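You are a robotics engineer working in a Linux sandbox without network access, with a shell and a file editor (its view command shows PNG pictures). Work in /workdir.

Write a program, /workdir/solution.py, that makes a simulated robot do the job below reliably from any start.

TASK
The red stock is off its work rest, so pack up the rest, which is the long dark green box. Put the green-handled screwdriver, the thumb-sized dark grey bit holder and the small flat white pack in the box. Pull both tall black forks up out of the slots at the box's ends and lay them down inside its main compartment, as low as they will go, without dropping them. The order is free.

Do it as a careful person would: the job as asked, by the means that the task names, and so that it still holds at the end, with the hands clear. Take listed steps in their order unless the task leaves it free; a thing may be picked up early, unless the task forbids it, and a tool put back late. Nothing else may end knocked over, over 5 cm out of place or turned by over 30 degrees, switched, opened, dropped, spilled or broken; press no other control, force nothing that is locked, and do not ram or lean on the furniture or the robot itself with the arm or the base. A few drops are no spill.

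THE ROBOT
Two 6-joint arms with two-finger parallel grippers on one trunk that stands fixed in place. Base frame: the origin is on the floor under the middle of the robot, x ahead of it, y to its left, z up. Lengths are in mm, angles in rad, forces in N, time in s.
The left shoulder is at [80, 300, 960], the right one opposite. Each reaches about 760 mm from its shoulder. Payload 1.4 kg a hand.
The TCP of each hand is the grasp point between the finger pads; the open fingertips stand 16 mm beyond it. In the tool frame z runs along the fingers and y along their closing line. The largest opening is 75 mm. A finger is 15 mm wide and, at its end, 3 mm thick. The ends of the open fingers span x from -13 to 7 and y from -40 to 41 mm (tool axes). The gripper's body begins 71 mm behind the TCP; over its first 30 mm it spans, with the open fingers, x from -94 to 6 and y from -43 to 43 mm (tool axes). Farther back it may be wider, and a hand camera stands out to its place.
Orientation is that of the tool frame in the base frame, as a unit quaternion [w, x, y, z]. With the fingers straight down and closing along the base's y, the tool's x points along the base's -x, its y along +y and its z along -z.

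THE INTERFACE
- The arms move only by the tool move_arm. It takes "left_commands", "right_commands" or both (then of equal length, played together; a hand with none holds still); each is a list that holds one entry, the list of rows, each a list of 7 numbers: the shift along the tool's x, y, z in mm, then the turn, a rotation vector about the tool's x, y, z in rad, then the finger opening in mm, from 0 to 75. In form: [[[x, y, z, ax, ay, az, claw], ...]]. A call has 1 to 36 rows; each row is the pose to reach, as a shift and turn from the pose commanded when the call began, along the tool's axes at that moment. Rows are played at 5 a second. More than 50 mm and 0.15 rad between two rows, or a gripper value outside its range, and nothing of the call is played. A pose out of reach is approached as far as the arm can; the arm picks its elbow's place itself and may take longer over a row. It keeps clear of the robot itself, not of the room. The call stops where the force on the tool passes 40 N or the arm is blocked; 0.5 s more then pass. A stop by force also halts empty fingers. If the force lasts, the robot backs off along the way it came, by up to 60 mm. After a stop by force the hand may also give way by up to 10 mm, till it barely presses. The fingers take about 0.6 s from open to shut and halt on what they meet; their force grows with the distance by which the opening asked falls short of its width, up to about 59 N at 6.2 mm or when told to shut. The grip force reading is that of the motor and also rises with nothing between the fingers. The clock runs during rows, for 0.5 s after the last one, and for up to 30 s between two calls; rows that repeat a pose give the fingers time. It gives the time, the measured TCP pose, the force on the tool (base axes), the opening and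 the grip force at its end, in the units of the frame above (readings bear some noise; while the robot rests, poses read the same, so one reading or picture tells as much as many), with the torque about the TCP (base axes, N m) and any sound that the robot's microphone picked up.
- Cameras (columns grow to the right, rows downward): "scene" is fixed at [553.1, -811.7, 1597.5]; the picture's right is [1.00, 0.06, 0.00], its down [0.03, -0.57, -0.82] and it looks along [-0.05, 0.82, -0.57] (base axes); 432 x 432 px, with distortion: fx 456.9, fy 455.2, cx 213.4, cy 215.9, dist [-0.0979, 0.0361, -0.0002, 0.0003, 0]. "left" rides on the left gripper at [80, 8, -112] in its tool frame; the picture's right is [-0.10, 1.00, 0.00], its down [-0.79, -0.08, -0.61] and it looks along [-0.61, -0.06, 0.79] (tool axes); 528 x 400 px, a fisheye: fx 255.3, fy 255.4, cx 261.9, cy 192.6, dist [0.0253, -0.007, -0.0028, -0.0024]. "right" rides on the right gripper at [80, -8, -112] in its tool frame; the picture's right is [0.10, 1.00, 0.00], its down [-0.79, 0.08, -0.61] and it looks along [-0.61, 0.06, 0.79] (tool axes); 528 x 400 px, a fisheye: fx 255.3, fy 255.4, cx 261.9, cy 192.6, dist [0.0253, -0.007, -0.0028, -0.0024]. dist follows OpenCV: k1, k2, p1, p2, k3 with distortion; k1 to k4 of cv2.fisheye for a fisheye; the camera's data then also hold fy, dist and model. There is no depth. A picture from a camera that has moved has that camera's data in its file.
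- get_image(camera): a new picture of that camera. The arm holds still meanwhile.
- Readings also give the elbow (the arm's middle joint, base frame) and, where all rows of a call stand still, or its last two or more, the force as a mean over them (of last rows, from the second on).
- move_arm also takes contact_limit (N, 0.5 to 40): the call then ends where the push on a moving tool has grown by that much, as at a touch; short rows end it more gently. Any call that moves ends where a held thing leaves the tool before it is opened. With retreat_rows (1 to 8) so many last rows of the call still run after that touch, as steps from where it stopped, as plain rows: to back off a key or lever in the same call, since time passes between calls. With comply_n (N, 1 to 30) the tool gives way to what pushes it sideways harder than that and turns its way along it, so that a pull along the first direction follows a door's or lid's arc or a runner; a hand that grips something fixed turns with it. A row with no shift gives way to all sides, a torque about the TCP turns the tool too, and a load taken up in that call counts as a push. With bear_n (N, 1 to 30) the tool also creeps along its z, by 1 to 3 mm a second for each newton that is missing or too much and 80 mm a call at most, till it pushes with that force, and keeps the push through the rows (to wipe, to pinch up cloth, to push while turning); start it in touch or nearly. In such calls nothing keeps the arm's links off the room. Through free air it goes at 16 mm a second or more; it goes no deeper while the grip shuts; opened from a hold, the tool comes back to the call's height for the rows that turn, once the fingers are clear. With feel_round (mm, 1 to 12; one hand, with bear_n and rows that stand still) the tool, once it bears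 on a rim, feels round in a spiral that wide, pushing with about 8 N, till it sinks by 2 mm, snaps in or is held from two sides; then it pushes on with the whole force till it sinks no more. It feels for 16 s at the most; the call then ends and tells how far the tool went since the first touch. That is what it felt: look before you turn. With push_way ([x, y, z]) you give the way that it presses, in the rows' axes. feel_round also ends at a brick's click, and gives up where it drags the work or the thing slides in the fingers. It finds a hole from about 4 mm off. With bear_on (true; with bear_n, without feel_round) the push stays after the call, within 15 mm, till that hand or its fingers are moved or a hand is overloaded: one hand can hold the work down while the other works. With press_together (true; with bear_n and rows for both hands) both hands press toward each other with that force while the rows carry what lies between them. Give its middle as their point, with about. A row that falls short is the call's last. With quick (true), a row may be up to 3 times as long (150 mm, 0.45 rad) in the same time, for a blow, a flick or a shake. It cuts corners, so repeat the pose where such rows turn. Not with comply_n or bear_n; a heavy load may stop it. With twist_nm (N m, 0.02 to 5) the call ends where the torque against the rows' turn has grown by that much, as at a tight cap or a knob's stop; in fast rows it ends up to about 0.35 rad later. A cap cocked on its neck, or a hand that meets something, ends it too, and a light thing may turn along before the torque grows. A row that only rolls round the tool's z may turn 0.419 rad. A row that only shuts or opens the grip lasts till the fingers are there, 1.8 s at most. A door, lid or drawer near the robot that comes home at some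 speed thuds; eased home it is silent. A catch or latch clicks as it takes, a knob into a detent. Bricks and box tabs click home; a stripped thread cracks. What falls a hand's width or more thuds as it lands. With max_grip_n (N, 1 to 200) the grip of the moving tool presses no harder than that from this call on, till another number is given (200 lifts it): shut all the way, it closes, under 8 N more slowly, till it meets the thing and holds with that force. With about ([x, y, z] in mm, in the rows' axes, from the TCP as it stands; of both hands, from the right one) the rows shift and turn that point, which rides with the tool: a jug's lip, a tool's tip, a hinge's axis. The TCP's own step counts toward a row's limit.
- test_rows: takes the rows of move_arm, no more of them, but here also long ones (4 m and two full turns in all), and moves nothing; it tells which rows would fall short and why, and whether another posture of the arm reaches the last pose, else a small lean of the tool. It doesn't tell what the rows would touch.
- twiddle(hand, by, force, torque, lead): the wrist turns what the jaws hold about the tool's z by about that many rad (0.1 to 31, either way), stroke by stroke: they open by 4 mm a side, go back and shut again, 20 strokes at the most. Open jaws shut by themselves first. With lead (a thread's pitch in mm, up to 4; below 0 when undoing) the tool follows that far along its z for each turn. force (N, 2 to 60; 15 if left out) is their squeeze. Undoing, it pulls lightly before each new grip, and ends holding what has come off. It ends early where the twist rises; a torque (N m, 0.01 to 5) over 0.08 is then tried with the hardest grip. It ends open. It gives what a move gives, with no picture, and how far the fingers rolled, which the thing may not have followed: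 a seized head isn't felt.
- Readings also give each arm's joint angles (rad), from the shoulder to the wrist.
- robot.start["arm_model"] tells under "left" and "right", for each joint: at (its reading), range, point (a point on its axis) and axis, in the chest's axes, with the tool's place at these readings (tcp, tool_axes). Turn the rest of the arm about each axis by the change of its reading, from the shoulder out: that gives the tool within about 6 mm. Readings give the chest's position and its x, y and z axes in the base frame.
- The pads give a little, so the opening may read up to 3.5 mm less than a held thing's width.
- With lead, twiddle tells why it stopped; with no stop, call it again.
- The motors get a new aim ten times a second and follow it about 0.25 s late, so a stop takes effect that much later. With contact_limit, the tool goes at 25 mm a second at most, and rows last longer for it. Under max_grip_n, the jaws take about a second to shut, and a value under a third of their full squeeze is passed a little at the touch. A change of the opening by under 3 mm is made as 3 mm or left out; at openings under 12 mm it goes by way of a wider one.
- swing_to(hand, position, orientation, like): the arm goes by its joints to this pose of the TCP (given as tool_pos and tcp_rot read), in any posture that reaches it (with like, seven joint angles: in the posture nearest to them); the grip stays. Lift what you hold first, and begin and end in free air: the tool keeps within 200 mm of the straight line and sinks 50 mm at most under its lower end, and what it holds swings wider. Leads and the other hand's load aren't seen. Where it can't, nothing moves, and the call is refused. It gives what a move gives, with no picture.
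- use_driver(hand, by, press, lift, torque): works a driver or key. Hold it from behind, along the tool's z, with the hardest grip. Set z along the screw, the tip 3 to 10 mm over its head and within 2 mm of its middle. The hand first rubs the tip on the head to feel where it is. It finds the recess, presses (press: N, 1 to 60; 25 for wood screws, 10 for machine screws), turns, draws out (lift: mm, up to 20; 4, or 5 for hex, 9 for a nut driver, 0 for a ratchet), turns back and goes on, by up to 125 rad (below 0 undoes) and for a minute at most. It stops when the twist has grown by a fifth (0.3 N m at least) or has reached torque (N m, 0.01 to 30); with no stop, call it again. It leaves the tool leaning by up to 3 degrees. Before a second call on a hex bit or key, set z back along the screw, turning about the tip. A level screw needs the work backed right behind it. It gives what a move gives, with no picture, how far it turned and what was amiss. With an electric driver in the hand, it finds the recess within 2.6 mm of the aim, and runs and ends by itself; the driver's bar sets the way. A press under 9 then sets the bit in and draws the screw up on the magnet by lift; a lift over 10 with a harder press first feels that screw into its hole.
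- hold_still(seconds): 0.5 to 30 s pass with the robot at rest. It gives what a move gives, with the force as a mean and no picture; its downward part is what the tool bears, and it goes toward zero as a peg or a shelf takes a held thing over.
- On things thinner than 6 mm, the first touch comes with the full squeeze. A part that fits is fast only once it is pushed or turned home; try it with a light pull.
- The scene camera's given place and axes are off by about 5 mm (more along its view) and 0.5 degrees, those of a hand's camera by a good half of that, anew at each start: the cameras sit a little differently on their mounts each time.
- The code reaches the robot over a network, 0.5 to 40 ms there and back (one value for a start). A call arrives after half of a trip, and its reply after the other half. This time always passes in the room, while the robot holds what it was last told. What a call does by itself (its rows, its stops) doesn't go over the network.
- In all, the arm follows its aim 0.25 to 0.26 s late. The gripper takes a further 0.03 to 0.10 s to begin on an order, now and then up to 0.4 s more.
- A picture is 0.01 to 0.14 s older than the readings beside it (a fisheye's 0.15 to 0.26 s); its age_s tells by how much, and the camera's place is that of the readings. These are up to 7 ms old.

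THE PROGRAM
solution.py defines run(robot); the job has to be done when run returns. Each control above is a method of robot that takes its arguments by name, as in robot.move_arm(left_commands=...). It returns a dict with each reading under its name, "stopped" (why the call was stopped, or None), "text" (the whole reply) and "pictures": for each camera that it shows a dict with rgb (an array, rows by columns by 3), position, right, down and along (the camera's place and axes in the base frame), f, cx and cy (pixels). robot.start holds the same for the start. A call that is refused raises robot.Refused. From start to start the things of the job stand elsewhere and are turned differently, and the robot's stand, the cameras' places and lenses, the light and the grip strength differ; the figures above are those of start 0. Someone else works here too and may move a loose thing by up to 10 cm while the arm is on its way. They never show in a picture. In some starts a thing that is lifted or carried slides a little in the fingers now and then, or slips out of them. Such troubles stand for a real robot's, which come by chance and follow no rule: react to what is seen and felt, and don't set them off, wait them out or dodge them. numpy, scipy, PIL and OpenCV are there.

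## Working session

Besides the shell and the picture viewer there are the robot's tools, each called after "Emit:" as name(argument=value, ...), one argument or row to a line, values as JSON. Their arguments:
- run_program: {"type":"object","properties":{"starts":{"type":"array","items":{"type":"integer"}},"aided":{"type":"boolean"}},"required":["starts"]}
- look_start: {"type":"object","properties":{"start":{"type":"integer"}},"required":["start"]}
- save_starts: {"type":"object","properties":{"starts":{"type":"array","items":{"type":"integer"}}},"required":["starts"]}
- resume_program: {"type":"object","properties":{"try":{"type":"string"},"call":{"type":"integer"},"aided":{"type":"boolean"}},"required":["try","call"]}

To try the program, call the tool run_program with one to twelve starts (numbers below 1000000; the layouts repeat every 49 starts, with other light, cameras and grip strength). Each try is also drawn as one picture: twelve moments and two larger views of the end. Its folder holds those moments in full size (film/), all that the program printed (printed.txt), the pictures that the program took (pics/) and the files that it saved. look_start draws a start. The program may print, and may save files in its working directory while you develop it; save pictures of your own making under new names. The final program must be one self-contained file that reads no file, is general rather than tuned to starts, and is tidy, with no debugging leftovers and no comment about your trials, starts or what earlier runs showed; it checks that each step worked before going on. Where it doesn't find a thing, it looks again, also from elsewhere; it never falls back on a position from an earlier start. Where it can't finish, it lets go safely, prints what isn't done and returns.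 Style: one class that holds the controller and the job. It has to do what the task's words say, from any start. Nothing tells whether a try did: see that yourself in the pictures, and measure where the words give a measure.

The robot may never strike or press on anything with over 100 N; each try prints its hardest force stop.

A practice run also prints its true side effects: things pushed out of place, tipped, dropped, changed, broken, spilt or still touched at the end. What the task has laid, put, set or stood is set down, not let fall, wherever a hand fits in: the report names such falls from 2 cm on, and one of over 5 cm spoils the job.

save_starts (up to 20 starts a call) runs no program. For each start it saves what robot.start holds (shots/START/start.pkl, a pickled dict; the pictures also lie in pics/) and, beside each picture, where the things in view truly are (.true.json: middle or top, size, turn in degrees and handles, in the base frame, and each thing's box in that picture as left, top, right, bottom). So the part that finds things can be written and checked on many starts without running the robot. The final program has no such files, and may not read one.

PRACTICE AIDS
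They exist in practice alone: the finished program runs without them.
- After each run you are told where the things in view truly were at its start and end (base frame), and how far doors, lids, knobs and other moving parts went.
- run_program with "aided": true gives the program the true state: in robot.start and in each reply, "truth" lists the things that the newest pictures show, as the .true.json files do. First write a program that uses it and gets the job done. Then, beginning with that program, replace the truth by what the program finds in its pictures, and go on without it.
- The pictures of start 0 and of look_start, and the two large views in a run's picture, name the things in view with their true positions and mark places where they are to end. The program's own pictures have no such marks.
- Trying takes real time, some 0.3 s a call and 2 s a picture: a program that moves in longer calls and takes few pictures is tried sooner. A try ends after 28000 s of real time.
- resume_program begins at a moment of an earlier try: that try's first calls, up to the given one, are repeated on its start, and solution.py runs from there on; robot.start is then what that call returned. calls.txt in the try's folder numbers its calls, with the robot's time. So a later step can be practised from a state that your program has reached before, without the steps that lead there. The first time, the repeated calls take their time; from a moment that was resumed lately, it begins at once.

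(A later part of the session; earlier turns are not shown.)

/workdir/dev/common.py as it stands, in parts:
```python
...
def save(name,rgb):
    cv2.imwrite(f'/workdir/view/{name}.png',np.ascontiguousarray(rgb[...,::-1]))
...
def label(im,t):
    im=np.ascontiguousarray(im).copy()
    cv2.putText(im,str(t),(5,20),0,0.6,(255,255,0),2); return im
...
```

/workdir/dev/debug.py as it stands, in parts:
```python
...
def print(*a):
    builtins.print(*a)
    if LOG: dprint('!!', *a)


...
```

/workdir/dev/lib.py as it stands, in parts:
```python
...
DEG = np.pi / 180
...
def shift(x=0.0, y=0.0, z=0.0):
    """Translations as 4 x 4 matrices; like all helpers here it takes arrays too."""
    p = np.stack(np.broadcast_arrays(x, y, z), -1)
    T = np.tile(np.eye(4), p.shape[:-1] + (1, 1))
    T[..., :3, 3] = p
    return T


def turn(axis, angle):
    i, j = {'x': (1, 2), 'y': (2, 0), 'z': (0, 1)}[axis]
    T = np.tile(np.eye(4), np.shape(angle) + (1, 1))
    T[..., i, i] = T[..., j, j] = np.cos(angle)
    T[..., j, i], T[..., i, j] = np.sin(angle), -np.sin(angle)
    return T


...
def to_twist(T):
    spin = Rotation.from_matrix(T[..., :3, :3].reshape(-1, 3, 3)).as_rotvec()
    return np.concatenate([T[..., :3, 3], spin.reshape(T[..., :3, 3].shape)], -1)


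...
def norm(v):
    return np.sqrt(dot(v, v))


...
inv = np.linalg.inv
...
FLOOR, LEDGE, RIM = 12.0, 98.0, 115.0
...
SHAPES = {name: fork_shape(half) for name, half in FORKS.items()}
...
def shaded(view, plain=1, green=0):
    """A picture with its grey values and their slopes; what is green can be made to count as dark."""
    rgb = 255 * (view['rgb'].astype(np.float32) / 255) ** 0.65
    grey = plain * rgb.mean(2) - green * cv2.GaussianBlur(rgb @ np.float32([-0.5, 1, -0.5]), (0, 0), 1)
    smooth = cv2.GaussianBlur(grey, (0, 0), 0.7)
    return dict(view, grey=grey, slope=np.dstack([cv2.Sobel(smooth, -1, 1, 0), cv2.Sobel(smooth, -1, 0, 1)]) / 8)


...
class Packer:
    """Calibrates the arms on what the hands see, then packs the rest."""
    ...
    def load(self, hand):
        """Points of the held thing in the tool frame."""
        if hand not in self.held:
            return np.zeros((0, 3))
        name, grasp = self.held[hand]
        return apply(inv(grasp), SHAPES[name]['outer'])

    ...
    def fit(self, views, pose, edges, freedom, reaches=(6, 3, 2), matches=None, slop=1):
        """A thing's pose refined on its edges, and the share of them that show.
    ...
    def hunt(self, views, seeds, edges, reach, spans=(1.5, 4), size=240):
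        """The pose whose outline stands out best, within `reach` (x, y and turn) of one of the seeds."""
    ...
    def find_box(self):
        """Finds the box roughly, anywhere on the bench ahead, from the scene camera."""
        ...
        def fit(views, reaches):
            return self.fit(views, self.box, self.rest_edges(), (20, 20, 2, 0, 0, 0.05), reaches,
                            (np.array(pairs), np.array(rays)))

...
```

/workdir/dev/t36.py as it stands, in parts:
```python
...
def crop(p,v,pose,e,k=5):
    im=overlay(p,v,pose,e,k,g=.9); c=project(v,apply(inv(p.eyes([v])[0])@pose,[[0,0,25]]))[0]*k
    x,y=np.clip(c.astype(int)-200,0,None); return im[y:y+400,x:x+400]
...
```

```bash
cd /workdir && cat > dev/t72.py <<'E'
"""how far the cans moved, from the first and last frame of a try's film"""
import sys, json, glob
from PIL import Image
from multiprocessing import Pool
exec(open('/workdir/dev/lib.py').read())
def one(d):
    class R: start={}
    p=Packer(R); cam=json.load(open(d+'/pics/000_scene.json')); fs=sorted(glob.glob(d+'/film/*.png'))
    def view(f):
        m=Image.open(f).convert('RGB').crop((120,0,520,400)).resize((432,432),Image.LANCZOS)
        v=dict(cam,rgb=np.array(m),camera='scene',q=np.zeros(6),mask=np.ones((432,432),np.uint8))
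        v['mount']=shift(*v['position']); v['mount'][:3,:3]=Rotation.from_matrix(np.c_[v['right'],v['down'],v['along']]).as_matrix()
        return shaded(v)
    a,b=view(fs[0]),view(fs[-1]); p.look=lambda c:a; p.find_box(); out=[]
    for name,(x,y,yaw) in (('degreaser',(23,1,26)),('oil can',(0,113,-93))):
        lying,edges=SHAPES[name]['lies'][0]
        seed=p.box@shift(x,y,FLOOR)@turn('z',yaw*DEG)
        e=edges[edges[:,0,2]>25]
        A=p.hunt([a],seed,e,(6,6,0.02),size=240); A,sa=p.fit([a],A,e,(3,3,0,0,0,0.02),(2,1.5))
        B=p.hunt([b],shift(-3,35)@A,e,(14 if name=='degreaser' else 22,22,0.6 if name=='degreaser' else .2),size=900); B,sb=p.fit([b],B,e,(3,3,0,0,0,0.1),(2,1.5))
        t=to_twist(inv(A)@B); out.append('%s %2.0f mm %3.0f deg (%.2f %.2f)'%(name,norm(t[:2]),t[5]/DEG,sa,sb))
    return d[14:]+'  '+'   '.join(out)
if __name__=='__main__':
    ds=sorted(sum([glob.glob(f'/workdir/runs/{r}_*') for r in sys.argv[1:]],[]))
    for s in Pool(4).imap(one,ds): print(s)
E
OMP_NUM_THREADS=1 timeout 550 python3 dev/t72.py 032 033 034
```

```text
032_start331571  degreaser 37 mm -19 deg (0.91 0.00)   oil can 36 mm   1 deg (0.47 0.48)
032_start567342  degreaser 32 mm -20 deg (0.67 0.61)   oil can 37 mm  -2 deg (0.71 0.70)
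032_start862668  degreaser 33 mm -13 deg (0.70 0.58)   oil can 38 mm   1 deg (0.13 0.49)
032_start865305  degreaser 36 mm -20 deg (0.76 0.58)   oil can 39 mm   1 deg (0.62 0.59)
033_start158220  degreaser 40 mm -20 deg (0.88 0.76)   oil can 36 mm  -0 deg (0.35 0.53)
033_start175532  degreaser 34 mm -17 deg (0.58 0.52)   oil can 42 mm  -0 deg (0.62 0.59)
033_start191133  degreaser 33 mm -19 deg (0.73 0.64)   oil can 40 mm  -1 deg (0.62 0.68)
033_start214290  degreaser 39 mm -19 deg (0.70 0.61)   oil can 38 mm   2 deg (0.76 0.72)
033_start249160  degreaser 35 mm -17 deg (0.73 0.52)   oil can 41 mm   0 deg (0.54 0.54)
033_start340244  degreaser 30 mm  -9 deg (0.88 0.82)   oil can 35 mm   3 deg (0.41 0.47)
033_start442725  degreaser 34 mm -11 deg (0.58 0.76)   oil can 36 mm   1 deg (0.60 0.60)
033_start617959  degreaser 31 mm -17 deg (0.58 0.58)   oil can 36 mm  -2 deg (0.56 0.53)
033_start685123  degreaser 35 mm -11 deg (0.73 0.67)   oil can 37 mm   2 deg (0.75 0.68)
033_start731936  degreaser 34 mm -14 deg (0.70 0.48)   oil can 36 mm   1 deg (0.60 0.39)
033_start912764  degreaser 39 mm -20 deg (0.76 0.55)   oil can 42 mm   0 deg (0.64 0.72)
033_start958420  degreaser 36 mm -16 deg (0.82 0.70)   oil can 35 mm   2 deg (0.17 0.41)
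034_start249154  degreaser 36 mm -13 deg (0.82 0.71)   oil can 40 mm   2 deg (0.69 0.69)
034_start394475  degreaser 32 mm -14 deg (0.76 0.55)   oil can 39 mm  -0 deg (0.37 0.34)
034_start396935  degreaser 37 mm -18 deg (0.73 0.78)   oil can 37 mm  -0 deg (0.72 0.65)
034_start402900  degreaser 35 mm -15 deg (0.79 0.73)   oil can 37 mm   0 deg (0.62 0.69)
034_start585139  degreaser 31 mm -14 deg (0.70 0.76)   oil can 36 mm   0 deg (0.64 0.64)
034_start815059  degreaser 35 mm -12 deg (0.61 0.76)   oil can 37 mm   2 deg (0.58 0.62)
034_start823463  degreaser 33 mm -23 deg (0.79 0.82)   oil can 37 mm  -0 deg (0.32 0.44)
034_start824333  degreaser 41 mm -13 deg (0.58 0.68)   oil can 37 mm  -0 deg (0.71 0.61)
034_start845649  degreaser 33 mm -12 deg (0.70 0.64)   oil can 42 mm   0 deg (0.71 0.69)
034_start861892  degreaser 38 mm -12 deg (0.71 0.42)   oil can 36 mm  -0 deg (0.36 0.43)
034_start913381  degreaser 31 mm -13 deg (0.64 0.61)   oil can 37 mm   0 deg (0.64 0.70)
034_start919953  degreaser 34 mm -11 deg (0.70 0.64)   oil can 40 mm   0 deg (0.71 0.67)
```

```bash
cd /workdir && python3 - <<'E'
import glob,json,sys
from PIL import Image, ImageDraw
import numpy as np
exec(open('/workdir/dev/lib.py').read())
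ds=sorted(glob.glob('runs/034_*')); W=Image.new('RGB',(4*380,3*380))
for i,d in enumerate(ds):
    m=Image.open(sorted(glob.glob(d+'/film/*.png'))[-1]).convert('RGB').crop((120,0,520,400))
    class R: start={}
    cam=json.load(open(d+'/pics/000_scene.json')); M=shift(*cam['position']); M[:3,:3]=np.c_[cam['right'],cam['down'],cam['along']]
    a=np.array(m).astype(float); g=(a[...,1]>a[...,0]+5)&(a[...,1]>a[...,2]+2)&(a.mean(2)<70)
    lab,n=ndimage.label(ndimage.binary_closing(g,iterations=3)); k=np.bincount(lab.ravel())[1:].argmax()+1; y,x=np.nonzero(lab==k); cx,cy=(x.min()+x.max())//2,(y.min()+y.max())//2
    m=m.crop((cx-110,cy-110,cx+110,cy+110)); m=Image.fromarray((255*(np.array(m)/255.)**.6).astype('uint8')).resize((380,380),Image.LANCZOS)
    ImageDraw.Draw(m).text((4,4),d[14:],fill=(255,255,0)); W.paste(m,(380*(i%4),380*(i//4)))
W.save('view/end034.png')
E
cmp solution.py dev/final_033.py && echo "same as tallied"; grep -n -i -E 'open\(|truth|pickle|json|debug|trial|start [0-9]|run [0-9]|TODO' solution.py; grep -n -E '^class |^def run|^import|^from' solution.py; grep -c 'print(' solution.py
```

```text
same as tallied
9:from collections import Counter
11:import cv2
12:import numpy as np
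13:from scipy import ndimage
14:from scipy.spatial.transform import Rotation
542:class Packer:
1630:def run(robot):
4
```

View /workdir/view/end034.png

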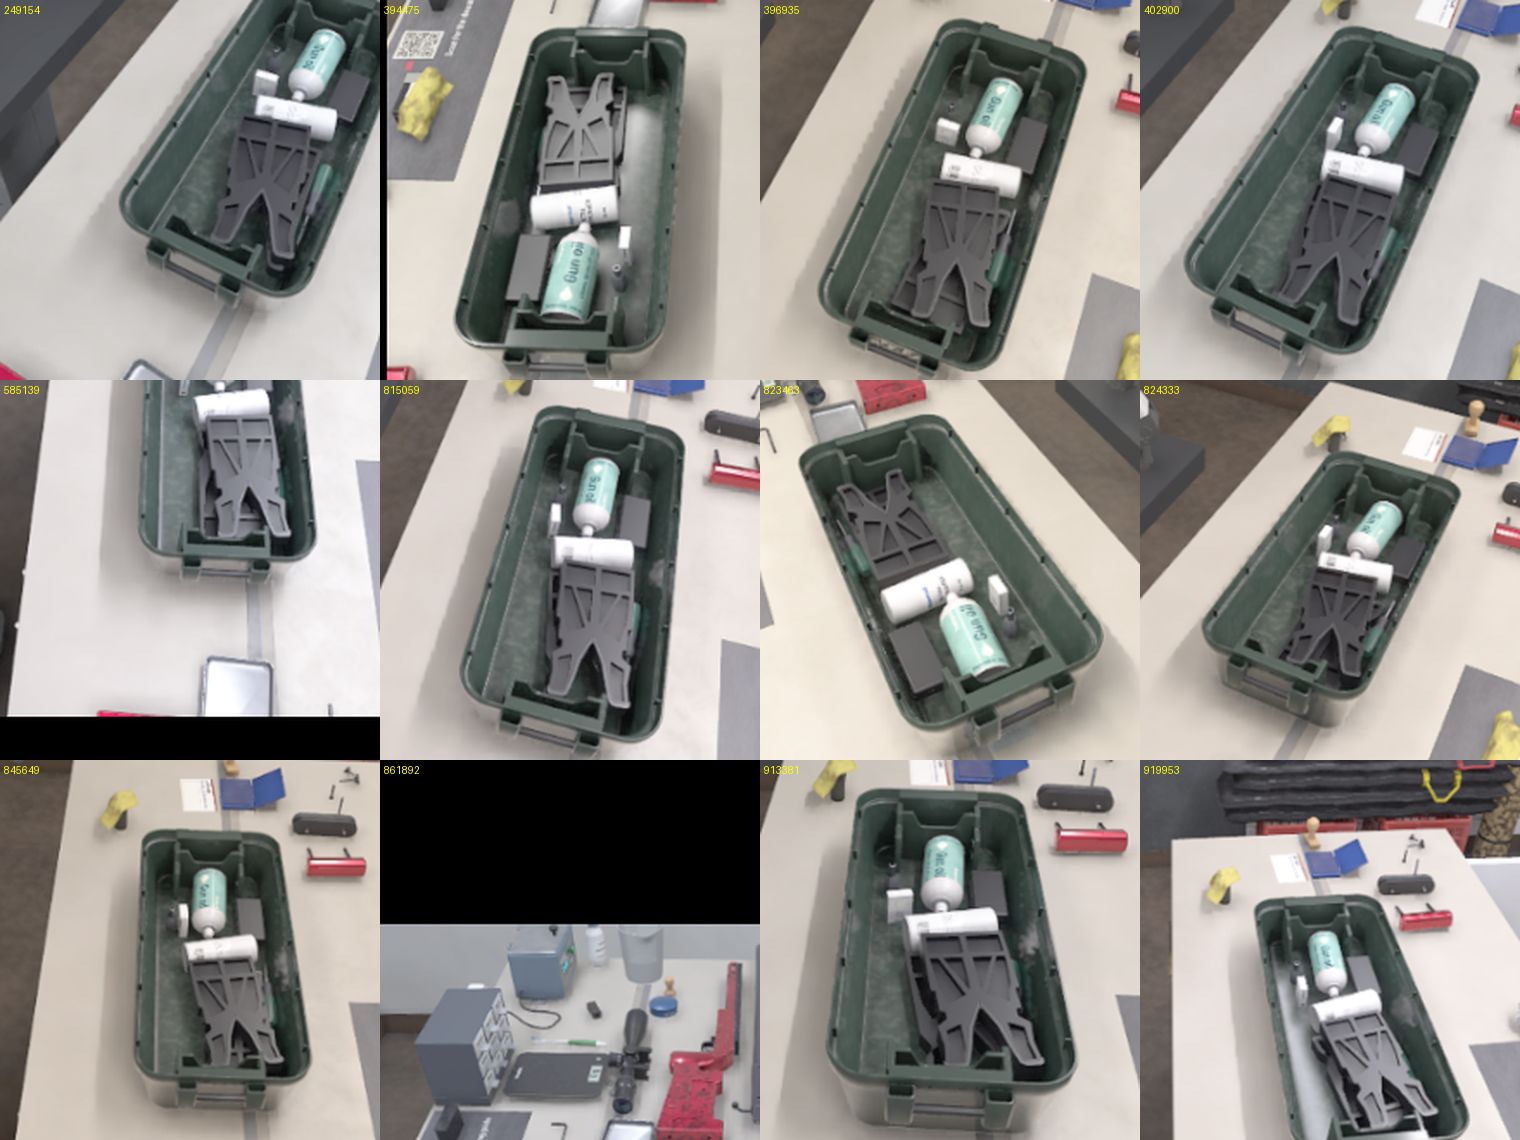

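```bash
cd /workdir && python3 - <<'E'
import glob
from PIL import Image
import numpy as np
W=Image.new('RGB',(1400,700))
for i,s in enumerate((861892,585139)):
    m=Image.open(sorted(glob.glob(f'runs/034_start{s}/film/*.png'))[-1]).convert('RGB').crop((120,0,520,400))
    W.paste(Image.fromarray((255*(np.array(m)/255.)**.6).astype('uint8')).resize((700,700),Image.LANCZOS),(700*i,0))
W.save('view/a.png')
E
```

```text
(no output)
```

View /workdir/view/a.png

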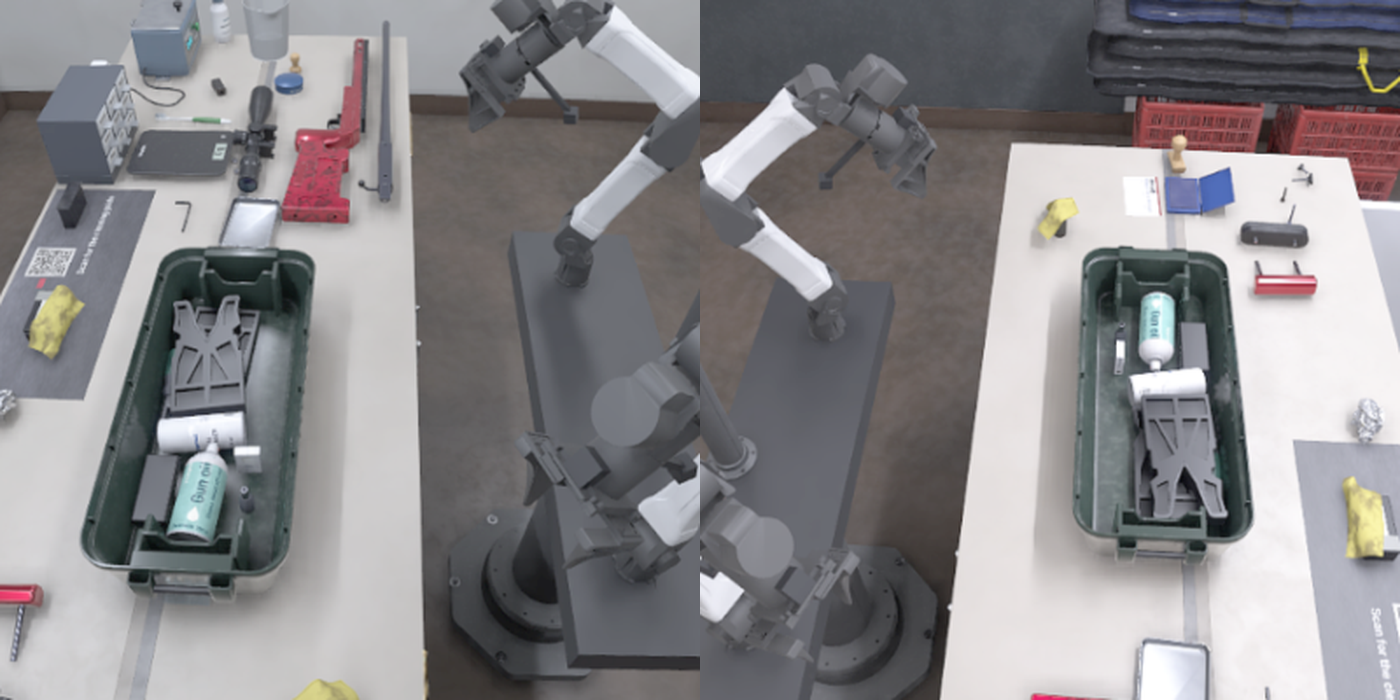

